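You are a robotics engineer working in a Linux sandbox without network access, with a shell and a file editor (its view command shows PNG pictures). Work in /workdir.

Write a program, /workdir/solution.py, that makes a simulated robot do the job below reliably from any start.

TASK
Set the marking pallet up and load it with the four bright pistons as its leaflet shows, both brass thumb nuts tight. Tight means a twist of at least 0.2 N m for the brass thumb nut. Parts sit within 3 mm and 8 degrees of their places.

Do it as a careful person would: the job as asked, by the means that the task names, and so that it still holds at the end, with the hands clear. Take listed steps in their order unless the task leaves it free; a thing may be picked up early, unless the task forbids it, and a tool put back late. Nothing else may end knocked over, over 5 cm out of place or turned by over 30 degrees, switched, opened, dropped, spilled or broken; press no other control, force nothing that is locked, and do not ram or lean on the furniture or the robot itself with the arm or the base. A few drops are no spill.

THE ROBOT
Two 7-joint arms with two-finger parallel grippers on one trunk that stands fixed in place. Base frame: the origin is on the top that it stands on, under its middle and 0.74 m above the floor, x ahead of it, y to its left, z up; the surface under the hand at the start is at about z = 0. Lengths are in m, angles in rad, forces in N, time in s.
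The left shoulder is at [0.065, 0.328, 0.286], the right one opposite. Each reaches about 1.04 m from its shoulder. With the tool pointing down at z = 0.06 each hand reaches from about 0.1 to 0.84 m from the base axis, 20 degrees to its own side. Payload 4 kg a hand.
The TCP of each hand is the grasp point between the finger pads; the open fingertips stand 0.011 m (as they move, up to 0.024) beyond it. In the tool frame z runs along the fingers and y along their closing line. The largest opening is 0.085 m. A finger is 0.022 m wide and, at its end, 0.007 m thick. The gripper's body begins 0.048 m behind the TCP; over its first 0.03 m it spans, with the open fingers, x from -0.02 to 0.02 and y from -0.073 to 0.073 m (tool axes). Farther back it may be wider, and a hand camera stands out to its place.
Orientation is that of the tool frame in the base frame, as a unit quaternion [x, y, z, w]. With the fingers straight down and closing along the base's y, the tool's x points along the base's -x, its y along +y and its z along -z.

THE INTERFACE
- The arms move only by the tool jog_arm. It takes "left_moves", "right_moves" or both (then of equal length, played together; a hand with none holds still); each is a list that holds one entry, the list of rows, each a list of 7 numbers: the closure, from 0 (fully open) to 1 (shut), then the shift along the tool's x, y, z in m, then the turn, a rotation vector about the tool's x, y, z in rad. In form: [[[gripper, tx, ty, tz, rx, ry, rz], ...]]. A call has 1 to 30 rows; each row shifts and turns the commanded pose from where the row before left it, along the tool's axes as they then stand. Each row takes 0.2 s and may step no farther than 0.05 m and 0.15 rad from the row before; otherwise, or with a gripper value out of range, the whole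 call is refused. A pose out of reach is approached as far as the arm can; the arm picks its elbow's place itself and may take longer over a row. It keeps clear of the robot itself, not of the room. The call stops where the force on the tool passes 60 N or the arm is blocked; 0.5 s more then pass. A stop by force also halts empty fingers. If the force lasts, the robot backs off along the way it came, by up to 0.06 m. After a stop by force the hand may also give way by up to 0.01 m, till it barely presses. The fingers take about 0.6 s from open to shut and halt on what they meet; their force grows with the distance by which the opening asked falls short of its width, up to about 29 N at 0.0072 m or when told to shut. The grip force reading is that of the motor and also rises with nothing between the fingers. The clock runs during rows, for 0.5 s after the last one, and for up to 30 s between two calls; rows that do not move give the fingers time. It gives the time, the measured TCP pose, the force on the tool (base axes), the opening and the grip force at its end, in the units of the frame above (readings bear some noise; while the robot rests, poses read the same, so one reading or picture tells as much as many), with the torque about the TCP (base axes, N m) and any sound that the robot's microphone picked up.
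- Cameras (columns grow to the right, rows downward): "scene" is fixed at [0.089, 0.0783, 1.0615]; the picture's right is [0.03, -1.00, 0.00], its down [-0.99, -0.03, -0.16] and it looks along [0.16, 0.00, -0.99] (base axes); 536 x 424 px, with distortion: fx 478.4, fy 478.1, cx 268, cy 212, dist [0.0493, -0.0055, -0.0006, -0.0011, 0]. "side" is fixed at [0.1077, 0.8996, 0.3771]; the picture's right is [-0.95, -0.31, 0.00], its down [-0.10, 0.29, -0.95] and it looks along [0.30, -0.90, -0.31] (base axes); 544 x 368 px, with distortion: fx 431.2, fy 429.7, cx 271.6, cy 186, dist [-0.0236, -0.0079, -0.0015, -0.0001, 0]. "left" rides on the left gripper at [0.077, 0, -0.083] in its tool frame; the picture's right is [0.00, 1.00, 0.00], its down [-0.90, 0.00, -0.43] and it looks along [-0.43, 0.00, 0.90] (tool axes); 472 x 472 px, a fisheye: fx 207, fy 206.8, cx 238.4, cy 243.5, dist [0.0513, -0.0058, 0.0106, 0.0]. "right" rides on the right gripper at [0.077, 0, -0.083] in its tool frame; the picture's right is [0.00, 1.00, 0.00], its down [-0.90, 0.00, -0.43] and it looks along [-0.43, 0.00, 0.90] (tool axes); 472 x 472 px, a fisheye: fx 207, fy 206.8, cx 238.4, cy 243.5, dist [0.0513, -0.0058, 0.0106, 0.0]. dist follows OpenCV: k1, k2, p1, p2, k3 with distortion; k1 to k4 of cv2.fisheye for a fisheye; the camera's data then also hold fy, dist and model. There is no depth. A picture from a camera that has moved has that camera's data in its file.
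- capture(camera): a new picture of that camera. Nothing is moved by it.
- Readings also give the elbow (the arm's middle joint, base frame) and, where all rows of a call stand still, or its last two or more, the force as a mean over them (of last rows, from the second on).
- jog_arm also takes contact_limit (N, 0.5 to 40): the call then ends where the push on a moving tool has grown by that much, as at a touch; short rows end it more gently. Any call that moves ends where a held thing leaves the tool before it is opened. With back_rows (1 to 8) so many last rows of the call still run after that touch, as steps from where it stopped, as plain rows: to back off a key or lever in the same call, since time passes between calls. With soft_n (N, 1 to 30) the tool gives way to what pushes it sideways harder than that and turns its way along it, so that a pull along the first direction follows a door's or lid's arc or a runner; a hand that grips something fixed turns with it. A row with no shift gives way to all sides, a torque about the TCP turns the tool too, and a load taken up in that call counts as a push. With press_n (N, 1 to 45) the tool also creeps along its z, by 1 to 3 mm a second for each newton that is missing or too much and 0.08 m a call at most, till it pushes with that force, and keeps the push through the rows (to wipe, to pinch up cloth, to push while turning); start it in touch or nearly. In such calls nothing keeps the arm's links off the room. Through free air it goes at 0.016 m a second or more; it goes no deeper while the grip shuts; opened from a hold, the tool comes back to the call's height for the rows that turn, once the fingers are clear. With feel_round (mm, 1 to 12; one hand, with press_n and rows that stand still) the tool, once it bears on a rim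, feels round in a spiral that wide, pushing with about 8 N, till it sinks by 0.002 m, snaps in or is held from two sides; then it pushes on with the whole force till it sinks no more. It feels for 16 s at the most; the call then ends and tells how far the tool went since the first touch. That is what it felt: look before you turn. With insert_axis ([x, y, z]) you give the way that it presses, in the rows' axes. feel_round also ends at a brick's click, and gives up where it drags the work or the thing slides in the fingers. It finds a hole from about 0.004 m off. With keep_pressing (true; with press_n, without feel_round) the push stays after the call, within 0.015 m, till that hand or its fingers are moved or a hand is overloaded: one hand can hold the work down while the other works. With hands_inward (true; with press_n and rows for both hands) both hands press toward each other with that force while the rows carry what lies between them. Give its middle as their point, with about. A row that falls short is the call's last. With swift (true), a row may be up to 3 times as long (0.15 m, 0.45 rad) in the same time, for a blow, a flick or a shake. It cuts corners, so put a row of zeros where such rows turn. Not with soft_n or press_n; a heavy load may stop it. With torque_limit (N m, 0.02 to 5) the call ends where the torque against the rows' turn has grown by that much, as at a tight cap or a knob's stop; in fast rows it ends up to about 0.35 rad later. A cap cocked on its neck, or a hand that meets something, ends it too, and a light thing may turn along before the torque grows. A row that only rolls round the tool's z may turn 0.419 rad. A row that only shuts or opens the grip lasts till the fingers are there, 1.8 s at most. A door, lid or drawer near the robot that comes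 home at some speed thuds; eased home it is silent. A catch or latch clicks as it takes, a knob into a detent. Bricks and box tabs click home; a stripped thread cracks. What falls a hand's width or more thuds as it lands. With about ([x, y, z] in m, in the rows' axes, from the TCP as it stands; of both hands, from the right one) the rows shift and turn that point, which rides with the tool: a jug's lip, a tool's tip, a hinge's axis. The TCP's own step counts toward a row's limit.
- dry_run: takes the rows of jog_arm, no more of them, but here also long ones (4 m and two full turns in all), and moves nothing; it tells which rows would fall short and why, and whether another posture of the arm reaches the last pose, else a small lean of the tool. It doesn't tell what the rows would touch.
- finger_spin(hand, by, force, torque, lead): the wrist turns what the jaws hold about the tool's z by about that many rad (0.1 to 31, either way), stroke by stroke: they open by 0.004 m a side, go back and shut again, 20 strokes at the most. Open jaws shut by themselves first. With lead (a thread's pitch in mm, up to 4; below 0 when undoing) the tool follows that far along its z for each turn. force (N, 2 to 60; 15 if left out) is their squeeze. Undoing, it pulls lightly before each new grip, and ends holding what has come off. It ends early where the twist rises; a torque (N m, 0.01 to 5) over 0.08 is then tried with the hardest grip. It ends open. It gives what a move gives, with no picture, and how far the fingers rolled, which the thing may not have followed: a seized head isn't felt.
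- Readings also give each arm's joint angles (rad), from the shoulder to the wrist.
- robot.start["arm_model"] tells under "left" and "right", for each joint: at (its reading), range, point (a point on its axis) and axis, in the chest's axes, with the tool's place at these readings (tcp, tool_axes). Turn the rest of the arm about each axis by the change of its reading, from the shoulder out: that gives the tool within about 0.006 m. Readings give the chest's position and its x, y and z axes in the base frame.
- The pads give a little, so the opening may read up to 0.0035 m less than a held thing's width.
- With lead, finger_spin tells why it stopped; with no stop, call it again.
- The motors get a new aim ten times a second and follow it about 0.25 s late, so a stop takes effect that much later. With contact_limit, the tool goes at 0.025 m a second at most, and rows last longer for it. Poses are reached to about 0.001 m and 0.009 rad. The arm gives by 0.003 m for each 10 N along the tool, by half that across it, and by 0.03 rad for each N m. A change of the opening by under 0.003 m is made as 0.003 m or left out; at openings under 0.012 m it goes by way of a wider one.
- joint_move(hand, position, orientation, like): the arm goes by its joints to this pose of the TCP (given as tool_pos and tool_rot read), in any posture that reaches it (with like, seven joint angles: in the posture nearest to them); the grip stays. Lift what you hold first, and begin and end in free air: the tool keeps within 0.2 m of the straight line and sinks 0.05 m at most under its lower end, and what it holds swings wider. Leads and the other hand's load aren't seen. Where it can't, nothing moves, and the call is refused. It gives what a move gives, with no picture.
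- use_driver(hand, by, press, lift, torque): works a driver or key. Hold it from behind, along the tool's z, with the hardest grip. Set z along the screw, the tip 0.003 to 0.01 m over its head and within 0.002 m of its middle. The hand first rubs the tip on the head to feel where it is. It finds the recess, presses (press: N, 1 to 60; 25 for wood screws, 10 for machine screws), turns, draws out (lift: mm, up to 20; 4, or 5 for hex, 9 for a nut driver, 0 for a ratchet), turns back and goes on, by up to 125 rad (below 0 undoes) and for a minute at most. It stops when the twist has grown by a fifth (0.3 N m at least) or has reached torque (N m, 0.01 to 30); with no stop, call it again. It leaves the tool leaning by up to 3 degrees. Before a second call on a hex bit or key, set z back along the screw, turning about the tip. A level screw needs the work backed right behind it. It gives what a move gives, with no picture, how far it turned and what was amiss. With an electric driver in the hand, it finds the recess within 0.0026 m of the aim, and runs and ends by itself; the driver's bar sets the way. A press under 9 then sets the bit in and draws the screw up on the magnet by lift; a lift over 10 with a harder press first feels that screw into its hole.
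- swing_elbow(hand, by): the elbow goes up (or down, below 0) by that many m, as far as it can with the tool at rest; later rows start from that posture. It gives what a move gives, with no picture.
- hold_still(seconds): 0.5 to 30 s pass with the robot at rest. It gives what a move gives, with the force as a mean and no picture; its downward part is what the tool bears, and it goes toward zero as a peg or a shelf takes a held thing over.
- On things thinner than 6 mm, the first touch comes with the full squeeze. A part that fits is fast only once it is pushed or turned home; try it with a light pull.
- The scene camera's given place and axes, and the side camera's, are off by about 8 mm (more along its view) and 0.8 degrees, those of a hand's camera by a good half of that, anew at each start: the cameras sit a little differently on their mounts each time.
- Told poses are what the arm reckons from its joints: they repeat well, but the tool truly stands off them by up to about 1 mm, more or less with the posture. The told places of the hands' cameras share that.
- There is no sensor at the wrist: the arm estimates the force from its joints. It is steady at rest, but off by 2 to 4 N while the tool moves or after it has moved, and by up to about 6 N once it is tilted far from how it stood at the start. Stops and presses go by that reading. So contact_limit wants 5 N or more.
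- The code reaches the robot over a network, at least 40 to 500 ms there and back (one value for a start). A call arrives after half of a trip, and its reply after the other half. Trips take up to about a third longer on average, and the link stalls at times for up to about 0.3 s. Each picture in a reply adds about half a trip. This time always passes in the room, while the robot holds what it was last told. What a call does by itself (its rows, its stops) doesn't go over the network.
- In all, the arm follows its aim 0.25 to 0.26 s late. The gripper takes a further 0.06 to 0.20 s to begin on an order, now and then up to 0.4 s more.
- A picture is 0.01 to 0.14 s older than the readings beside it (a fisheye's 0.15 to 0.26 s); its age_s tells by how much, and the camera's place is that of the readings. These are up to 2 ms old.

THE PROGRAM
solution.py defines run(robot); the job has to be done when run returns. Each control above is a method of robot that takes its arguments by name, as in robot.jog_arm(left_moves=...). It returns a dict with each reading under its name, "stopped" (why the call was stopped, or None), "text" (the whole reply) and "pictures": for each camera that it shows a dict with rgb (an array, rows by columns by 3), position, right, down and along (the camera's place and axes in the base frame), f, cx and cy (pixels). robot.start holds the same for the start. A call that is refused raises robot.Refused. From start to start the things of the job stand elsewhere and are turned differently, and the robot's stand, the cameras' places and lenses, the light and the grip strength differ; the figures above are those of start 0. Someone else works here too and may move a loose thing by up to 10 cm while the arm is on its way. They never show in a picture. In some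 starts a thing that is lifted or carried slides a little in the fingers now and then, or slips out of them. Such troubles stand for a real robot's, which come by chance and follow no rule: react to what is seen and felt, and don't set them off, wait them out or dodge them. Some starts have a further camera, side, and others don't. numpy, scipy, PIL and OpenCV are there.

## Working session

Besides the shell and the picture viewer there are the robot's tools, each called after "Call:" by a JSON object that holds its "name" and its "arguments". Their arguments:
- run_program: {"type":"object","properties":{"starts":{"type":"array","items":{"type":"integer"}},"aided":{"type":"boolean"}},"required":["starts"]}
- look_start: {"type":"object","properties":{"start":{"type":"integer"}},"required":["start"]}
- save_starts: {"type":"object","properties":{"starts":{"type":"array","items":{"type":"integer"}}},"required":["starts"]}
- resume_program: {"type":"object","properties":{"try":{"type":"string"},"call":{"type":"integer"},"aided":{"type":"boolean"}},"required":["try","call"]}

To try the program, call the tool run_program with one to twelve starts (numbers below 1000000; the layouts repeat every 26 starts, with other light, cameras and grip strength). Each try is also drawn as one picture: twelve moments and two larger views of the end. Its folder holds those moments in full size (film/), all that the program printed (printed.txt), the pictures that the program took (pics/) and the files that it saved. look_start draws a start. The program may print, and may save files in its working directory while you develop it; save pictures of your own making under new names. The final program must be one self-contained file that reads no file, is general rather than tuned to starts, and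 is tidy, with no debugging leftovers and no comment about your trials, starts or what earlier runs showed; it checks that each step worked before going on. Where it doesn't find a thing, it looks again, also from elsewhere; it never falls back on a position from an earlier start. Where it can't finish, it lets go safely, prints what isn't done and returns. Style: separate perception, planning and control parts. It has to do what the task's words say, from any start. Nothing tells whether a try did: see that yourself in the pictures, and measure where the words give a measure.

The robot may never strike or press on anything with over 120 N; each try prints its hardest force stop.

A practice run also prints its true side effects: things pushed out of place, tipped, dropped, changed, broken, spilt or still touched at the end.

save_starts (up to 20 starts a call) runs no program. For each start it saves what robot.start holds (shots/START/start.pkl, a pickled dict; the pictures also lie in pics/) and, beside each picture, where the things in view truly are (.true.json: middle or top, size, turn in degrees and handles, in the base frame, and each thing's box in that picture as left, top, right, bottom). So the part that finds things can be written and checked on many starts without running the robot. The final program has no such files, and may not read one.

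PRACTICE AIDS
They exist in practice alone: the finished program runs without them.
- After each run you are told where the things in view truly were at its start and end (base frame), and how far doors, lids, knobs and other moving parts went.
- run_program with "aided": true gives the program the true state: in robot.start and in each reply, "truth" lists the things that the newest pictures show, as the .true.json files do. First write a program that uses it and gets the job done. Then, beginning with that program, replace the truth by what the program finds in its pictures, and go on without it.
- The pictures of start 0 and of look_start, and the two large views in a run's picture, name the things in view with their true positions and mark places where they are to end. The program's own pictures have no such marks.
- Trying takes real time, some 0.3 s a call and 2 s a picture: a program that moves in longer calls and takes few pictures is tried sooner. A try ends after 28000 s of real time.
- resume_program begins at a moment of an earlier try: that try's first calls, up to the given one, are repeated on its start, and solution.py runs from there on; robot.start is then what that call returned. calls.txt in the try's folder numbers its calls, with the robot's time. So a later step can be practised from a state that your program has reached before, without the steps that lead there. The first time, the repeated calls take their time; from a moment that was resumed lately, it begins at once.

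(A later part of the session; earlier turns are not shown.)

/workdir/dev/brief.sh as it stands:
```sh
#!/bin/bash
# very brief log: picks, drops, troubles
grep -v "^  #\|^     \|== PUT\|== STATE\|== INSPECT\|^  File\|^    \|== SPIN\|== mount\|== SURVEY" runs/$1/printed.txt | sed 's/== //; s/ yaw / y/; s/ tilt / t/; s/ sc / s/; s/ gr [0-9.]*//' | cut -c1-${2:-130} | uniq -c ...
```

Call:
{"name": "run_program", "arguments": {"starts": [104,105,107,111,117]}}

```text
start 104: the program ran to its end; ended at 8356 s after 1504 calls; force stops 0; side effects: none; picture: runs/036_start104/film.png
truly, at the start (base frame, m): marking pallet middle [0.34, 0.066, 0.045], turned -91.0 degrees; blue spigot middle [0.179, 0.37, 0.017], turned 161.0 degrees; index pin middle [0.147, 0.205, 0.016], turned 2.0 degrees; wide bright piston middle [0.149, -0.011, 0.023], turned 172.0 degrees; red spigot middle [0.485, 0.141, 0.018], turned -174.0 degrees; index pin middle [0.284, 0.438, 0.016], turned -167.0 degrees; narrow bright piston middle [0.166, -0.241, 0.02], turned 120.0 degrees; red spigot middle [0.31, 0.351, 0.031], turned -1.0 degrees; index pin middle [0.412, 0.431, 0.016], turned 96.0 degrees; narrow bright piston middle [0.334, -0.127, 0.02], turned 110.0 degrees; blue spigot middle [0.144, 0.119, 0.017], turned -123.0 degrees; index pin middle [0.418, -0.143, 0.016], turned -172.0 degrees; wide bright piston middle [0.209, -0.114, 0.023], turned 11.0 degrees; spacer sleeve middle [0.423, 0.373, 0.046], turned -91.0 degrees; spacer sleeve middle [0.422, 0.325, 0.046], turned -91.0 degrees; mask plate middle [0.493, -0.264, 0.013], turned -175.0 degrees
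truly, at the end (base frame, m): marking pallet middle [0.341, 0.067, 0.045], turned -91.0 degrees; blue spigot middle [0.392, 0.026, 0.025], turned 90.0 degrees; index pin middle [0.421, 0.025, 0.024], turned 152.0 degrees; wide bright piston middle [0.302, 0.108, 0.047], turned -91.0 degrees; red spigot middle [0.396, 0.106, 0.029], turned 89.0 degrees; index pin middle [0.424, 0.105, 0.024], turned -64.0 degrees; narrow bright piston middle [0.382, 0.106, 0.051], turned -92.0 degrees; red spigot middle [0.286, 0.029, 0.029], turned -93.0 degrees; index pin middle [0.26, 0.109, 0.024], turned -98.0 degrees; narrow bright piston middle [0.301, 0.028, 0.051], turned 87.0 degrees; blue spigot middle [0.289, 0.108, 0.025], turned -91.0 degrees; index pin middle [0.258, 0.03, 0.024], turned -147.0 degrees; wide bright piston middle [0.379, 0.026, 0.047], turned -92.0 degrees; spacer sleeve middle [0.338, -0.02, 0.044], turned 127.0 degrees; spacer sleeve middle [0.343, 0.156, 0.044], turned -130.0 degrees; mask plate middle [0.341, 0.068, 0.083], turned -92.0 degrees
 0.4] F[-1.6  0.3  1.4] op 44.1 t 8044 
  #1487 l finge {'by': 15.0, 'force': 15, 'torque': 0.32000000000000006, 'lead': 1.25} [343.  156.2 109.2] e F[-0.7 -0.7  0.5] op 22.8 t 8114 fingers rolled: 14.992 | strokes: 6
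  #1488 l jog_a  [343.  156.2 109.2] e[0. 0. 0.] F[-0.7 -0.6  0.5] op 44.8 t 8114 
  #1489 l jog_a {'contact_limit': 9} [343.  156.  105.4] e[0.  0.3 0.1] F[-1.3 -1.3  0.5] op 44.8 t 8115 
  #1490 l finge {'by': 15.0, 'force': 15, 'torque': 0.32000000000000006, 'lead': 1.25} [342.8 155.4 109.5] e F[-1.2 -0.6  0.2] op 16.0 t 8147 fingers rolled: 3.84 | strokes: 2 | stopped: the grip shut on nothing
  #1491 l jog_a  [342.6 155.5 109.4] e[-0.2  0.1 -0.1] F[-1.6 -0.3 -0.1] op 44.8 t 8148 
  #1492 l jog_a {'contact_limit': 9} [342.3 155.7 105.1] e[-0.7 -0.  -0.2] F[-0.8 -0.2  0.6] op 44.8 t 8149 
  #1493 l finge {'by': 15.0, 'force': 15, 'torque': 0.32000000000000006, 'lead': 1.25} [342.8 155.3 105. ] e F[-1.2 -1.1  0.1] op 41.0 t 8211 fingers rolled: 14.992 | strokes: 6
  #1494 l jog_a  [342.8 155.3 105. ] e[0. 0. 0.] F[-1.2 -1.1  0.1] op 44.5 t 8212 
  #1495 l jog_a {'contact_limit': 9} [342.7 156.3 104.8] e[-0.3  0.6 -0.5] F[-1.4 -1.2  0. ] op 44.5 t 8213 
  #1496 l finge {'by': 15.0, 'force': 15, 'torque': 0.32000000000000006, 'lead': 1.25} [343.5 155.9 105.2] e F[-1.4 -0.4  0.8] op 41.0 t 8272 fingers rolled: 13.265 | strokes: 5
  #1497 l jog_a  [343.5 155.9 105.2] e[0. 0. 0.] F[-1.5 -0.4  0.7] op 44.1 t 8273 
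  #1498 l jog_a {'contact_limit': 9} [343.5 155.7 105.2] e[ 0.5 -0.  -0.1] F[-1.2 -0.1  0.7] op 44.1 t 8274 
  #1499 l finge {'by': 15.0, 'force': 15, 'torque': 0.32000000000000006, 'lead': 1.25} [343.1 156.1 105.1] e F[-2.3 -0.2  0.7] op 39.1 t 8345 fingers rolled: 14.992 | strokes: 6
  #1500 l jog_a  [343.  156.1 105.1] e[-0.1  0.   0. ] F[-2.3 -0.2  0.7] op 44.1 t 8346 
  #1501 l jog_a  [342.8 156.9 155.7] e[-0.3  0.8  0.6] F[-1.2 -0.5  0.4] op 44.1 t 8347 
  #1502 capture
     seated thumb nut (341.6 157.6 72.8) yaw -91.2 tilt 0.1 sc 0.77 gr 0.89 S vs release d [-1.8 -1.4 -0.7] r [ 0.1 -0.  -0. ] vs goal d [-1.8 -1.4 -0.7] r [ 0.1 -0.   0. ]
     focus thumb nut (341.2 158.0 73.5) yaw -72.5 tilt 0.0 sc 0.79 gr 0.84 S d [-2.9 -1.2  0. ] r [ 0.  -0.  -0.1]
a thumb nut is not tight yet
== GIVE UP thumb nut
  #1503 l joint  [435.9 432.4 276.6] e F[-1.2  0.7 -1.3] op 44.1 t 8352 
  #1504 l joint  [308.6 623.6 496.9] e F[-2.3 -1.   0.2] op 44.1 t 8356 
The pallet is set up and loaded; both nuts are tight.
real 7684 s cpu 729 s calls 1504

start 105: the program ran to its end; ended at 3431 s after 1814 calls; force stops 1, the hardest at 67 N; side effects: pal spigot0 on the floor; pin tray was pushed out of place; picture: runs/036_start105/film.png
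truly, at the start (base frame, m): marking pallet middle [0.357, 0.253, 0.045], turned -88.0 degrees; blue spigot middle [0.172, 0.593, 0.017], turned -70.0 degrees; index pin middle [0.147, 0.311, 0.016], turned -54.0 degrees; wide bright piston middle [0.101, 0.038, 0.023], turned -102.0 degrees; red spigot middle [0.269, 0.437, 0.031], turned -1.0 degrees; index pin middle [0.57, 0.57, 0.016], turned 67.0 degrees; narrow bright piston middle [0.172, -0.052, 0.02], turned 172.0 degrees; red spigot middle [0.14, 0.491, 0.018], turned -33.0 degrees; index pin middle [0.489, 0.349, 0.016], turned -98.0 degrees; narrow bright piston middle [0.145, 0.164, 0.02], turned -139.0 degrees; blue spigot middle [0.339, 0.438, 0.027], turned -1.0 degrees; index pin middle [0.189, 0.393, 0.016], turned 109.0 degrees; wide bright piston middle [0.23, 0.047, 0.023], turned -46.0 degrees; spacer sleeve middle [0.454, 0.556, 0.046], turned -91.0 degrees; spacer sleeve middle [0.453, 0.508, 0.046], turned -91.0 degrees; mask plate middle [0.457, 0.022, 0.013], turned -90.0 degrees
truly, at the end (base frame, m): marking pallet middle [0.357, 0.253, 0.045], turned -88.0 degrees; blue spigot middle [0.631, 1.238, -0.723], turned 163.0 degrees; index pin middle [0.147, 0.311, 0.016], turned -54.0 degrees; wide bright piston middle [0.101, 0.038, 0.023], turned -102.0 degrees; red spigot middle [0.269, 0.437, 0.031], turned -1.0 degrees; index pin middle [0.57, 0.57, 0.016], turned 67.0 degrees; narrow bright piston middle [0.172, -0.052, 0.02], turned 172.0 degrees; red spigot middle [0.14, 0.491, 0.018], turned -33.0 degrees; index pin middle [0.489, 0.349, 0.016], turned -98.0 degrees; narrow bright piston middle [0.145, 0.164, 0.02], turned -139.0 degrees; blue spigot middle [0.41, 0.214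, 0.025], turned 92.0 degrees; index pin middle [0.189, 0.393, 0.016], turned 109.0 degrees; wide bright piston middle [0.23, 0.047, 0.023], turned -46.0 degrees; spacer sleeve middle [0.454, 0.556, 0.046], turned -91.0 degrees; spacer sleeve middle [0.453, 0.508, 0.046], turned -91.0 degrees; mask plate middle [0.457, 0.022, 0.013], turned -90.0 degrees
1790 r joint  [-57.9 226.1 359.4] e F[-0.9  2.4  0.4] op 85.1 t 3386 stops so far: 13, the hardest at 67 N
  #1791 r joint  [111.8 147.9 435.4] e F[-1.3  2.4 -0.8] op 85.1 t 3387 stops so far: 13, the hardest at 67 N
  #1792 r joint  [437.3  87.8 342. ] e F[-2.6  1.6  0.7] op 85.1 t 3390 stops so far: 13, the hardest at 67 N
  #1793 r joint  [616.1 -10.2 186.7] e F[-2.7  2.2  0.7] op 85.1 t 3392 stops so far: 13, the hardest at 67 N
  #1794 r jog_a  [615.9 -10.  187.1] e[ 0.3 -0.1  0.1] F[-2.6  2.1  0.7] op 85.1 t 3392 stops so far: 13, the hardest at 67 N
  #1795 capture
  #1796 r joint  [615.6 -10.3 217. ] e F[-0.3  1.  -1.3] op 85.1 t 3394 stops so far: 13, the hardest at 67 N
  #1797 r joint  [148.5 111.9 161.4] e F[-0.1  1.3  0.6] op 85.1 t 3402 stops so far: 13, the hardest at 67 N
  #1798 r jog_a  [148.6 111.7 160.4] e[ 0.  -0.1 -0.3] F[-0.2  1.2  0.6] op 85.1 t 3403 stops so far: 13, the hardest at 67 N
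  #1799 capture
  #1800 r joint  [231.9 323.4 212.4] e F[-0.8  1.6 -0.8] op 85.1 t 3405 stops so far: 13, the hardest at 67 N
  #1801 r joint  [121.9 478.6  77.5] e F[0.4 2.3 0.7] op 85.1 t 3408 stops so far: 13, the hardest at 67 N
  #1802 r jog_a  [122.  478.6  78.1] e[0.  0.6 0.3] F[0.8 2.2 0.7] op 85.1 t 3409 stops so far: 13, the hardest at 67 N
  #1803 capture
  #1804 r joint  [ 536.5 -170.4  187.1] e F[-2.5  3.1  0.2] op 85.1 t 3414 stops so far: 13, the hardest at 67 N
  #1805 r jog_a  [ 536.5 -169.6  186.8] e[-0.5  0.4 -0.2] F[-2.6  3.   0.1] op 85.1 t 3414 stops so far: 13, the hardest at 67 N
  #1806 capture
  #1807 r joint  [142.2 -59.9 160.5] e F[-0.9  3.   1.8] op 85.1 t 3417 stops so far: 13, the hardest at 67 N
  #1808 r jog_a  [142.6 -59.9 160.9] e[-0.2  0.1  0.2] F[-0.7  3.1  1.6] op 85.1 t 3418 stops so far: 13, the hardest at 67 N
  #1809 capture
  #1810 r joint  [ 274.5 -179.7  186.9] e F[-3.3  2.2  2.1] op 85.1 t 3421 stops so far: 13, the hardest at 67 N
  #1811 r jog_a  [ 274.6 -179.8  186.8] e[ 0.2  0.3 -0.2] F[-3.4  2.1  2. ] op 85.1 t 3421 stops so far: 13, the hardest at 67 N
  #1812 capture
found no blue spigot
== GIVE UP blue spigot
  #1813 r joint  [ 420.9 -377.4  332.3] e F[-1.6  1.   0.5] op 85.1 t 3426 stops so far: 13, the hardest at 67 N
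  #1814 r joint  [ 308.1 -623.7  497.1] e F[-1.6  2.5  0.4] op 85.1 t 3431 stops so far: 13, the hardest at 67 N
Not done: 2 x red spigot, 4 x index pin, 2 x wide piston, 2 x narrow piston, 1 x key, 2 x spacer sleeve, 1 x mask plate, 2 x thumb nut
real 1561 s cpu 254 s calls 1814

start 107: the program ran to its end; ended at 2433 s after 894 calls; force stops 0; side effects: none; picture: runs/036_start107/film.png
truly, at the start (base frame, m): marking pallet middle [0.278, 0.596, 0.045], turned 177.0 degrees; blue spigot middle [0.208, 0.905, 0.027], turned -3.0 degrees; index pin middle [0.56, 0.882, 0.016], turned -17.0 degrees; wide bright piston middle [0.117, 0.622, 0.023], turned 108.0 degrees; red spigot middle [0.098, 0.81, 0.018], turned 11.0 degrees; index pin middle [0.128, 0.702, 0.016], turned 110.0 degrees; narrow bright piston middle [0.112, 0.514, 0.02], turned 142.0 degrees; red spigot middle [0.277, 0.899, 0.031], turned -3.0 degrees; index pin middle [0.036, 0.847, 0.016], turned -157.0 degrees; narrow bright piston middle [0.125, 0.423, 0.02], turned 7.0 degrees; blue spigot middle [0.273, 0.804, 0.027], turned -3.0 degrees; index pin middle [0.136, 0.96, 0.016], turned -80.0 degrees; wide bright piston middle [0.162, 0.272, 0.023], turned -95.0 degrees; spacer sleeve middle [0.391, 0.918, 0.046], turned -93.0 degrees; spacer sleeve middle [0.389, 0.87, 0.046], turned -93.0 degrees; mask plate middle [0.326, 0.369, 0.013], turned -3.0 degrees
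truly, at the end (base frame, m): marking pallet middle [0.278, 0.596, 0.045], turned 177.0 degrees; blue spigot middle [0.321, 0.646, 0.025], turned 177.0 degrees; index pin middle [0.314, 0.512, 0.024], turned -82.0 degrees; wide bright piston middle [0.32, 0.634, 0.047], turned 175.0 degrees; red spigot middle [0.241, 0.652, 0.029], turned 177.0 degrees; index pin middle [0.242, 0.68, 0.024], turned 108.0 degrees; narrow bright piston middle [0.241, 0.638, 0.051], turned 174.0 degrees; red spigot middle [0.315, 0.54, 0.029], turned -3.0 degrees; index pin middle [0.233, 0.516, 0.024], turned 28.0 degrees; narrow bright piston middle [0.316, 0.554, 0.051], turned -2.0 degrees; blue spigot middle [0.235, 0.546, 0.025], turned -3.0 degrees; index pin middle [0.322, 0.676, 0.024], turned -127.0 degrees; wide bright piston middle [0.236, 0.558, 0.047], turned -3.0 degrees; spacer sleeve middle [0.19, 0.6, 0.044], turned 116.0 degrees; spacer sleeve middle [0.366, 0.591, 0.044], turned -119.0 degrees; mask plate middle [0.278, 0.596, 0.083], turned 177.0 degrees
t  [189.6 600.9 154.6] e F[-0.8 -0.4  1. ] op 35.1 t 2210 
  #873 l jog_a  [189.6 600.9 154.6] e[0.2 0.3 0.3] F[-0.4 -0.4  1. ] op 44.4 t 2211 
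  #874 l jog_a {'contact_limit': 9} [189.3 600.6 110.9] e[-0.1 -0.  -0.4] F[-0.2 -0.6  0.7] op 44.4 t 2214 
  #875 l finge {'by': 15.0, 'force': 15, 'torque': 0.32000000000000006, 'lead': 1.25} [190.4 600.9 108. ] e F[ 0.4 -0.4  1.3] op 39.1 t 2277 fingers rolled: 14.137 | strokes: 6
  #876 l jog_a  [190.4 601.  108. ] e[0.  0.1 0. ] F[ 0.4 -0.5  1.3] op 44.4 t 2278 
  #877 l jog_a {'contact_limit': 9} [188.6 600.9 109. ] e[-0.8  0.3  0.7] F[0.4 0.1 0.4] op 44.4 t 2279 
  #878 l finge {'by': 15.0, 'force': 15, 'torque': 0.32000000000000006, 'lead': 1.25} [190.1 600.6 105.7] e F[-0.6 -0.5  1.7] op 39.1 t 2339 fingers rolled: 12.566 | strokes: 5
  #879 l jog_a  [190.1 600.6 105.8] e[0.  0.  0.1] F[-0.5 -0.5  1.8] op 44.4 t 2340 
  #880 l jog_a {'contact_limit': 9} [189.  600.8 105.8] e[-0.4  0.2  0.5] F[0.5 0.4 1.6] op 44.4 t 2341 
  #881 l finge {'by': 15.0, 'force': 15, 'torque': 0.32000000000000006, 'lead': 1.25} [190.6 599.7 104.1] e F[ 0.3 -0.4  1.2] op 39.7 t 2406 fingers rolled: 11.519 | strokes: 6 | stopped: the twist at the wrist rose to the torque asked for
  #882 l jog_a  [190.6 599.7 104.1] e[0. 0. 0.] F[ 0.7 -0.2  1.2] op 26.1 t 2408 
  #883 l jog_a  [190.4 599.9 104.1] e[-0.2  0.2  0. ] F[ 0.2 -0.1  0.5] op 26.7 t 2408 
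  #884 l jog_a  [190.4 599.9 104. ] e[-0.2  0.2 -0.1] F[0.2 0.  0.8] op 35.1 t 2410 
== TWIST 0.270
  #885 l jog_a  [190.4 599.9 104. ] e[-0.2  0.2 -0.1] F[ 0.3 -0.1  0.7] op 44.1 t 2411 
  #886 l jog_a  [190.5 599.3 154.3] e[-0.1 -0.4  0.2] F[-1.3 -1.3  0.6] op 44.1 t 2413 
  #887 capture
     seated thumb nut (189.6 599.8 73.6) yaw 177.0 tilt 0.0 sc 0.73 gr 0.88 S vs release d [-0.2  0.8  0.1] r [-0. -0. -0.] vs goal d [-0.2  0.8  0.1] r [-0. -0.  0.]
== INSPECT
  #888 l joint  [375.  672.6 154. ] e F[-1.   0.3  0.8] op 44.1 t 2417 
  #889 l jog_a  [374.7 672.7 154.2] e[-0.2 -0.3 -0.1] F[-0.9  0.3  0.8] op 84.7 t 2419 
  #890 capture
  #891 l joint  [179.1 672.8 154.3] e F[-0.1 -0.1  1.1] op 84.7 t 2421 
  #892 l jog_a  [179.6 673.  154.4] e[-0.1  0.   0.1] F[0.2 0.  0.9] op 84.7 t 2422 
  #893 capture
     pallet sup 0.87 n 482 d [ 0.2  0.1 -0. ] r [ 0.   0.1 -0. ]
     pallet sup 0.90 n 464 d [ 0.7  0.2 -0.2] r [-0.1  0.2  0. ]
  #894 l joint  [307.8 623.4 497.3] e F[-0.3  0.6  0.5] op 84.7 t 2432 
The pallet is set up and loaded; both nuts are tight.
real 1924 s cpu 452 s calls 894

start 111: the program ran to its end; ended at 5295 s after 1846 calls; force stops 0; side effects: pal spigot2 on the floor; picture: runs/036_start111/film.png
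truly, at the start (base frame, m): marking pallet middle [0.287, 0.07, 0.045], turned -89.0 degrees; blue spigot middle [0.05, 0.209, 0.017], turned -84.0 degrees; index pin middle [0.548, 0.337, 0.016], turned -101.0 degrees; wide bright piston middle [0.098, 0.025, 0.023], turned 175.0 degrees; red spigot middle [0.034, 0.113, 0.018], turned -118.0 degrees; index pin middle [0.457, 0.15, 0.016], turned -116.0 degrees; narrow bright piston middle [0.255, -0.166, 0.02], turned 2.0 degrees; red spigot middle [0.259, 0.411, 0.023], turned 77.0 degrees; index pin middle [0.444, 0.107, 0.016], turned -9.0 degrees; narrow bright piston middle [0.162, -0.209, 0.02], turned -26.0 degrees; blue spigot middle [0.275, 0.251, 0.027], turned 0.0 degrees; index pin middle [0.326, 0.43, 0.016], turned 99.0 degrees; wide bright piston middle [0.194, -0.091, 0.023], turned -90.0 degrees; spacer sleeve middle [0.388, 0.37, 0.046], turned -90.0 degrees; spacer sleeve middle [0.388, 0.322, 0.046], turned -90.0 degrees; mask plate middle [0.407, -0.178, 0.013], turned -90.0 degrees
truly, at the end (base frame, m): marking pallet middle [0.287, 0.07, 0.045], turned -89.0 degrees; blue spigot middle [0.34, 0.031, 0.025], turned 92.0 degrees; index pin middle [0.548, 0.337, 0.016], turned -101.0 degrees; wide bright piston middle [0.098, 0.025, 0.023], turned 175.0 degrees; red spigot middle [0.341, 0.111, 0.029], turned 91.0 degrees; index pin middle [0.457, 0.15, 0.016], turned -116.0 degrees; narrow bright piston middle [0.255, -0.166, 0.02], turned 2.0 degrees; red spigot middle [0.391, 1.286, -0.712], turned -64.0 degrees; index pin middle [0.444, 0.107, 0.016], turned -9.0 degrees; narrow bright piston middle [0.162, -0.209, 0.02], turned -26.0 degrees; blue spigot middle [0.234, 0.108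, 0.025], turned -89.0 degrees; index pin middle [0.326, 0.43, 0.016], turned 99.0 degrees; wide bright piston middle [0.194, -0.091, 0.023], turned -90.0 degrees; spacer sleeve middle [0.388, 0.37, 0.046], turned -90.0 degrees; spacer sleeve middle [0.388, 0.322, 0.046], turned -90.0 degrees; mask plate middle [0.407, -0.178, 0.013], turned -90.0 degrees
32.6 -59.7 161.2] e F[-0.8  1.6 -0.9] op 85.1 t 5192 
  #1815 r jog_a  [132.4 -59.6 161. ] e[-0.4  0.4  0.3] F[-0.9  1.4 -0.9] op 85.1 t 5193 
  #1816 capture
     + red spigot (200.7 -433.5 13.7) yaw 175.7 tilt 38.2 sc 0.57 gr 2.27 L
  #1817 r joint  [ 161.3 -163.9  160.9] e F[-0.8  2.2 -1.4] op 85.1 t 5198 
  #1818 r jog_a  [ 161.3 -163.9  160.9] e[-0.1 -0.2  0.2] F[-0.7  2.2 -1.5] op 85.1 t 5200 
  #1819 capture
  #1820 r joint  [ 206.2 -339.7  127.9] e F[-0.2  1.  -2. ] op 85.1 t 5211 
  #1821 r joint  [ 103.5 -453.2  123.6] e F[ 0.8  0.5 -1.9] op 85.1 t 5220 
  #1822 r jog_a  [ 103.5 -453.2  123.5] e[0.2 0.1 0.1] F[ 0.2  0.2 -1.7] op 85.1 t 5221 
  #1823 capture
  #1824 r joint  [ 319.2 -283.2  119.3] e F[ 1.6  1.2 -1.4] op 85.1 t 5230 
  #1825 r joint  [112.8  70.1 160.3] e F[ 0.3  2.5 -1.9] op 85.1 t 5237 
  #1826 r jog_a  [113.   70.1 160.6] e[ 0.2  0.1 -0.1] F[ 0.3  2.6 -1.8] op 85.1 t 5238 
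  #1827 capture
  #1828 r joint  [237.  268.1 157.7] e F[-0.2  1.3 -0.3] op 85.1 t 5242 
  #1829 r joint  [196.1 339.2 160.8] e F[ 1.2  1.5 -1.9] op 85.1 t 5246 
  #1830 r jog_a  [196.3 339.1 161.1] e[-0.   0.5  0.4] F[ 1.1  1.5 -1.8] op 85.1 t 5247 
  #1831 capture
  #1832 r joint  [264.3 291.7 118.7] e F[-0.6  2.3 -0.5] op 85.1 t 5250 
  #1833 r joint  [172.8 250.2 161.2] e F[ 0.3  1.4 -1.5] op 85.1 t 5252 
  #1834 r jog_a  [172.9 250.1 160.6] e[ 0.1  0.1 -0.1] F[-0.5  1.1 -2.3] op 85.1 t 5253 
  #1835 capture
  #1836 r joint  [ 524.1 -220.5  210.3] e F[-0.2  0.8 -1.2] op 85.1 t 5265 
  #1837 r joint  [ 486.6 -399.9  187. ] e F[ 0.5 -0.5 -1.5] op 85.1 t 5270 
  #1838 r jog_a  [ 486.7 -399.7  186.9] e[-0.3  0.3 -0.1] F[ 0.7 -0.6 -1.5] op 85.1 t 5271 
  #1839 capture
     - red spigot (231.3 -448.3 33.6) yaw -172.7 tilt 161.3 sc 0.54 gr 2.09 L
  #1840 r joint  [ 238.6 -328.   160.5] e F[ 0.7  2.1 -2.2] op 85.1 t 5276 
  #1841 r jog_a  [ 238.7 -328.   160.5] e[ 0.1  0.2 -0.2] F[ 0.7  2.1 -2. ] op 85.1 t 5278 
  #1842 capture
     - red spigot (211.1 -448.6 24.8) yaw 166.7 tilt 104.3 sc 0.61 gr 1.72 L
     update 4.1 s
  #1843 r joint  [ 573.4 -271.3  186.8] e F[ 0.6  0.9 -0.5] op 85.1 t 5289 
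  #1844 r jog_a  [ 573.4 -271.3  187. ] e[0.1 0.2 0. ] F[ 1.   1.2 -0.4] op 85.1 t 5290 
  #1845 capture
found no red spigot
== GIVE UP red spigot
  #1846 r joint  [ 306.9 -623.9  497.5] e F[ 0.8  1.2 -0.3] op 85.1 t 5295 
Not done: 4 x index pin, 2 x wide piston, 2 x narrow piston, 1 x key, 2 x spacer sleeve, 1 x mask plate, 2 x thumb nut
real 2489 s cpu 611 s calls 1846

start 117: the program ran to its end; ended at 2319 s after 786 calls; force stops 0; side effects: none; picture: runs/036_start117/film.png
truly, at the start (base frame, m): marking pallet middle [0.286, 0.613, 0.045], turned -96.0 degrees; blue spigot middle [0.228, 0.972, 0.021], turned 35.0 degrees; index pin middle [0.056, 0.878, 0.016], turned 62.0 degrees; wide bright piston middle [0.08, 0.521, 0.023], turned 84.0 degrees; red spigot middle [0.205, 0.799, 0.031], turned 0.0 degrees; index pin middle [0.062, 0.603, 0.016], turned -53.0 degrees; narrow bright piston middle [0.061, 0.425, 0.02], turned -132.0 degrees; red spigot middle [0.112, 0.826, 0.018], turned -18.0 degrees; index pin middle [0.446, 0.583, 0.016], turned 8.0 degrees; narrow bright piston middle [0.264, 0.441, 0.02], turned -98.0 degrees; blue spigot middle [0.275, 0.801, 0.027], turned 0.0 degrees; index pin middle [0.142, 0.56, 0.016], turned 27.0 degrees; wide bright piston middle [0.224, 0.302, 0.023], turned -162.0 degrees; spacer sleeve middle [0.388, 0.92, 0.046], turned -90.0 degrees; spacer sleeve middle [0.388, 0.872, 0.046], turned -90.0 degrees; mask plate middle [0.407, 0.372, 0.013], turned -90.0 degrees
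truly, at the end (base frame, m): marking pallet middle [0.286, 0.613, 0.045], turned -96.0 degrees; blue spigot middle [0.334, 0.567, 0.025], turned 84.0 degrees; index pin middle [0.209, 0.662, 0.024], turned 26.0 degrees; wide bright piston middle [0.251, 0.657, 0.047], turned -95.0 degrees; red spigot middle [0.345, 0.647, 0.029], turned 84.0 degrees; index pin middle [0.201, 0.582, 0.024], turned -104.0 degrees; narrow bright piston middle [0.243, 0.577, 0.051], turned -95.0 degrees; red spigot middle [0.228, 0.579, 0.029], turned -95.0 degrees; index pin middle [0.372, 0.644, 0.024], turned 22.0 degrees; narrow bright piston middle [0.33, 0.648, 0.051], turned 86.0 degrees; blue spigot middle [0.239, 0.658, 0.025], turned -97.0 degrees; index pin middle [0.363, 0.564, 0.024], turned -155.0 degrees; wide bright piston middle [0.322, 0.569, 0.047], turned -95.0 degrees; spacer sleeve middle [0.276, 0.526, 0.044], turned -17.0 degrees; spacer sleeve middle [0.296, 0.7, 0.044], turned -96.0 degrees; mask plate middle [0.286, 0.613, 0.083], turned -97.0 degrees
764 l joint  [277.2 525.2 154.2] e F[ 0.8 -0.1  1.6] op 35.2 t 2085 
  #765 l jog_a  [277.2 525.2 154.2] e[-0.2 -0.2 -0.1] F[ 0.8 -0.1  1.5] op 44.0 t 2086 
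  #766 l jog_a {'contact_limit': 9} [277.3 525.4 110.7] e[-0.1 -0.  -0.6] F[-0.1  0.6  0.5] op 44.0 t 2089 
  #767 l finge {'by': 15.0, 'force': 15, 'torque': 0.32000000000000006, 'lead': 1.25} [276.9 525.7 107.9] e F[-0.2  0.1  0.4] op 42.0 t 2153 fingers rolled: 14.992 | strokes: 6
  #768 l jog_a  [276.9 525.7 107.9] e[0. 0. 0.] F[-0.2  0.   0.4] op 45.1 t 2155 
  #769 l jog_a {'contact_limit': 9} [277.1 524.9 107.7] e[-0.3 -0.5 -0.6] F[-0.4  0.6  0. ] op 45.1 t 2156 
  #770 l finge {'by': 15.0, 'force': 15, 'torque': 0.32000000000000006, 'lead': 1.25} [276.5 525.4 105.5] e F[-0.1  1.1  0.4] op 42.0 t 2217 fingers rolled: 13.614 | strokes: 5
  #771 l jog_a  [276.5 525.4 105.5] e[0. 0. 0.] F[0.  0.9 0.4] op 45.1 t 2219 
  #772 l jog_a {'contact_limit': 9} [277.4 525.4 105.3] e[ 0. -0.  0.] F[0.2 0.9 0.5] op 45.1 t 2220 
  #773 l finge {'by': 15.0, 'force': 15, 'torque': 0.32000000000000006, 'lead': 1.25} [276.8 525.  104.1] e F[ 0.2  0.  -0.4] op 42.5 t 2283 fingers rolled: 9.652 | strokes: 6 | stopped: the twist at the wrist rose to the torque asked for
  #774 l jog_a  [276.8 525.  104. ] e[ 0.   0.  -0.1] F[ 0.8  0.6 -0.5] op 26.0 t 2285 
  #775 l jog_a  [276.6 525.1 104. ] e[-0.2  0.1 -0.1] F[ 0.5 -0.1  0.6] op 26.4 t 2286 
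  #776 l jog_a  [276.7 525.1 104. ] e[-0.1  0.1 -0.1] F[0.7 0.  0.5] op 35.6 t 2287 
== TWIST 0.370
  #777 l jog_a  [276.7 525.1 103.9] e[-0.1  0.1 -0.2] F[0.6 0.  0.5] op 44.9 t 2289 
  #778 l jog_a  [276.3 525.  154.4] e[-0.5  0.   0.3] F[0.5 0.5 0.3] op 44.9 t 2291 
  #779 capture
     seated thumb nut (277.5 524.9 73.7) yaw -96.2 tilt 0.1 sc 0.85 gr 0.84 S vs release d [0.5 0.2 0.2] r [-0.1  0.   0. ] vs goal d [0.5 0.2 0.2] r [-0.1  0.   0. ]
== INSPECT
  #780 l joint  [363.9 515.2 153.6] e F[ 0.5 -0.8 -0.4] op 44.9 t 2304 
  #781 l jog_a  [364.2 515.2 154.5] e[ 0.2 -0.1  0.2] F[ 0.2 -0.3  0.2] op 84.7 t 2306 
  #782 capture
  #783 l joint  [386.3 687.4 153.3] e F[-0.2 -0.1 -0.8] op 84.7 t 2309 
  #784 l jog_a  [386.6 687.  153.8] e[ 0.  -0.2 -0.5] F[-0.6  0.1 -0.7] op 84.7 t 2311 
  #785 capture
     pallet sup 0.90 n 428 d [0.3 0.2 0.5] r [-0.1  0.1 -0.2]
     pallet sup 0.84 n 428 d [-0.2 -0.   0. ] r [-0.1  0.1 -0. ]
  #786 l joint  [307.6 623.6 497.7] e F[0.1 0.5 0.5] op 84.7 t 2319 
The pallet is set up and loaded; both nuts are tight.
real 1714 s cpu 350 s calls 786
```

```bash
cd /workdir && ls runs | tail -8 && bash dev/brief.sh 036_start104 170 | head -150
```

```text
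035_start87
035_start90
035_start93
036_start104
036_start105
036_start107
036_start111
036_start117
PICK blue spigot (175.0 357.9 10.4) y161.2 t0.4 s0.88 L left cost 4.2 pitch 30 grip 0 goal 4.3s
DROP blue spigot (199.2 316.7 119.8) y159.1 t0.9
the blue spigot slipped out of the fingers
PICK blue spigot (154.1 111.7 10.0) y-122.1 t0.0 s0.85 S left cost 1.4 pitch 8 grip 0 goal 0.9s
PICK blue spigot (167.4 366.9 25.8) y-109.6 t116.7 s0.64 L left cost 16.6 pitch 90 grip 3 STAGE60 11.3s
the blue spigot is not where it was seen
PICK blue spigot (161.6 370.1 22.0) y-101.7 t120.0 s0.78 L left cost 19.3 pitch 90 grip 2 STAGE60 11.7s
the blue spigot is not where it was seen
PICK blue spigot (165.7 365.9 26.0) y-97.8 t121.6 s0.81 L left cost 23.7 pitch 90 grip 3 STAGE60 11.2s
PICK blue spigot (170.4 130.1 5.8) y-138.7 t14.8 s0.73 L right cost 1.4 pitch 8 grip 0 goal 5.1s
the blue spigot is not where it was seen
PICK blue spigot (172.5 125.6 10.7) y-138.5 t12.9 s0.92 L right cost 0.8 pitch 0 grip 0 goal 0.3s
DROP blue spigot (194.4 117.5 106.1) y-135.9 t17.8
the blue spigot slipped out of the fingers
PICK blue spigot (202.4 113.9 10.2) y-147.8 t1.1 s0.97 L right cost 0.4 pitch 0 grip 0 goal 0.2s
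PICK red spigot (310.1 364.7 20.0) y-0.8 t0.0 s0.87 S right cost 2.5 pitch 15 grip 0 goal 3.6s
DROP red spigot (301.5 333.5 40.0) y-5.4 t4.9
the red spigot slipped out of the fingers
PICK red spigot (486.4 125.5 11.8) y-174.8 t13.0 s0.85 L right cost 0.8 pitch 0 grip 0 goal 0.3s
PICK red spigot (309.5 329.0 30.5) y-22.2 t7.1 s0.77 L right cost 0.6 pitch 0 grip 0 goal 0.2s
the red spigot is not where it was seen
PICK red spigot (307.2 329.3 31.2) y-18.5 t29.4 s0.84 L right cost 1.1 pitch 8 grip 0 goal 0.2s
PICK index pin (148.3 204.5 16.0) y-0.2 t0.0 s1.09 S right cost 0.6 pitch 0 grip 0 goal 1.5s
DROP index pin (156.0 192.0 117.0) y0.3 t1.3
the index pin slipped out of the fingers
PICK index pin (284.4 438.0 16.0) y0.5 t0.0 s0.96 S right cost 1.6 pitch 15 grip 0 goal 2.7s
PICK index pin (412.3 430.3 16.0) y0.2 t0.0 s0.99 S right cost 2.9 pitch 22 grip 0 goal 4.1s
DROP index pin (412.8 409.3 27.7) y3.1 t5.9
the index pin slipped out of the fingers
PICK index pin (154.2 190.7 16.0) y0.0 t0.0 s0.92 S right cost 0.6 pitch 0 grip 0 goal 1.1s
the index pin slipped out of the fingers
PICK index pin (183.9 173.9 6.8) y48.9 t90.0 s1.00 S right cost 6.2 pitch 50 grip 0 goal 0.9s
PICK index pin (418.6 -143.4 16.0) y-0.3 t0.0 s0.92 S right cost 0.6 pitch 0 grip 0 goal 0.7s
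PICK index pin (381.3 454.0 6.8) y-48.7 t88.1 s0.78 L right cost 6.0 pitch 60 grip 0 goal 1.0s
PICK wide piston (209.7 -114.7 -0.0) y12.0 t0.0 s1.05 S bore 1.0 right cost 0.5 pitch 8 grip 0 goal 1.3s
DROP wide piston (245.7 -77.4 93.6) y17.1 t4.6
the wide piston slipped out of the fingers
PICK wide piston (149.2 -11.1 -0.0) y-6.8 t0.0 s1.08 S bore 10.5 right cost 0.7 pitch 8 grip 0 goal 0.9s
PICK wide piston (285.0 -86.2 25.7) y98.7 t90.0 s0.98 S bore 0.0 right cost 11.6 pitch 90 grip 1 STAGE90 122.4s
PICK wide piston (457.0 -166.1 25.7) y-179.7 t90.0 s0.77 S bore 0.0 right cost 6.0 pitch 50 grip 0 STAGE0 7.5s
PICK wide piston (451.0 -120.3 -0.5) y-26.4 t0.8 s1.03 S bore 1.2 right cost 0.3 pitch 8 grip 0 goal 0.6s
PICK narrow piston (166.8 -241.0 0.0) y-60.3 t0.0 s1.11 S bore 3.7 right cost 1.9 pitch 30 grip 0 goal 2.8s
DROP narrow piston (180.6 -191.9 92.5) y-58.4 t9.1
the narrow piston slipped out of the fingers
PICK narrow piston (334.1 -132.7 -0.0) y-69.6 t0.0 s1.11 S bore 1.6 right cost 0.3 pitch 8 grip 0 goal 0.5s
PICK narrow piston (109.4 -78.5 38.9) y-4.9 t180.0 s0.80 S bore 0.0 right cost 10.9 pitch 135 grip 0 STAGE90 106.7s
PICK narrow piston (442.3 -69.5 21.9) y90.9 t90.0 s1.11 L bore 0.0 right cost 6.2 pitch 50 grip 0 STAGE0 6.9s
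PICK narrow piston (441.3 -111.2 -0.0) y-51.5 t0.2 s0.82 S bore 1.4 right cost 0.4 pitch 8 grip 0 goal 0.4s
PICK key (443.6 245.5 20.0) y89.5 t0.0 s0.97 S right cost 0.5 pitch 0 grip 0 goal 1.1s
DROP key (431.1 230.5 93.4) y91.7 t5.1
the key slipped out of the fingers
PICK key (427.5 229.4 33.7) y122.9 t96.0 s0.66 L left cost 52.1 pitch 90 grip 4 STAGE96 5.1s
the key is not where it was seen
PICK key (429.2 233.3 32.4) y109.3 t99.6 s0.91 L left cost 49.7 pitch 110 grip 2 STAGE100 9.4s
the key slipped out of the fingers
PICK key (569.2 304.4 3.0) y-96.2 t90.0 s0.90 S left cost 20.8 pitch 90 grip 1 STAGE90 19.1s
PICK key (548.2 340.3 6.2) y178.6 t93.5 s0.94 L left cost 13.8 pitch 50 grip 1 goal 4.5s
the key is not where it was seen
PICK key (552.5 379.8 3.6) y-5.9 t90.4 s0.90 L left cost 16.3 pitch 72 grip 1 STAGE0 5.8s
the key is not where it was seen
PICK key (548.4 340.5 3.4) y173.8 t89.7 s0.94 L left cost 11.9 pitch 40 grip 1 goal 4.4s
the key is not where it was seen
PICK key (552.5 379.9 3.7) y-5.8 t90.4 s0.96 L left cost 21.4 pitch 72 grip 1 STAGE0 6.8s
the key is not where it was seen
PICK key (548.0 340.1 4.0) y175.2 t91.3 s0.92 L left cost 15.6 pitch 72 grip 1 STAGE0 5.6s
the key is not where it was seen
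PICK key (552.5 380.2 3.7) y-6.0 t90.3 s1.01 L left cost 26.2 pitch 72 grip 1 STAGE0 6.9s
the key is not where it was seen
PICK key (548.4 340.6 3.3) y174.0 t89.7 s0.99 L left cost 16.9 pitch 40 grip 1 goal 5.4s
the key is not where it was seen
PICK key (552.5 380.2 3.7) y-6.0 t90.3 s0.98 L left cost 31.5 pitch 72 grip 1 STAGE0 7.4s
the key is not where it was seen
PICK key (548.1 339.8 4.1) y177.5 t91.0 s0.92 L left cost 18.3 pitch 40 grip 1 goal 5.2s
the key is not where it was seen
PICK key (548.9 331.5 0.6) y175.6 t90.4 s0.91 L left cost 22.8 pitch 90 grip 1 STAGE90 18.8s
the key is not where it was seen
PICK key (548.5 340.9 3.0) y174.3 t90.0 s0.97 S left cost 20.5 pitch 72 grip 1 STAGE0 6.4s
the key is not where it was seen
GIVE UP key
PICK spacer sleeve (424.0 373.2 20.0) y0.1 t0.0 s1.12 S left cost 0.3 pitch 0 grip 0 goal 1.1s
DROP spacer sleeve (430.4 354.9 104.1) y1.9 t6.8
the spacer sleeve slipped out of the fingers
PICK spacer sleeve (422.7 325.0 20.0) y0.4 t0.0 s1.10 S left cost 0.1 pitch 0 grip 0 goal 0.6s
PICK spacer sleeve (492.8 339.3 28.8) y-103.3 t90.0 s0.98 S left cost 10.9 pitch 90 grip 0 STAGE90 43.6s
PICK spacer sleeve (492.1 165.0 5.0) y-0.5 t86.7 s0.85 L left cost 5.3 pitch 50 grip 0 goal 1.6s
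PICK mask plate (493.7 -263.9 0.0) y4.9 t0.0 s0.97 S left cost 1.5 pitch 8 grip 0 goal 1.0s
PICK thumb nut (471.6 372.0 20.0) y2.4 t0.0 s0.91 S left cost 0.5 pitch 0 grip 0 goal 0.6s
the thumb nut slipped out of the fingers
PICK thumb nut (470.7 316.1 20.0) y3.0 t0.0 s0.90 S left cost 0.4 pitch 0 grip 0 goal 0.2s
DROP thumb nut (446.8 278.2 109.9) y9.9 t8.5
the thumb nut slipped out of the fingers
PICK thumb nut (483.6 308.6 20.0) y-0.0 t0.0 s0.78 S left cost 0.4 pitch 0 grip 0 goal 0.2s
     14 a thumb nut is not tight yet
GIVE UP thumb nut
The pallet is set up and loaded; both nuts are tight.
real 7684 s cpu 729 s calls 1504
```

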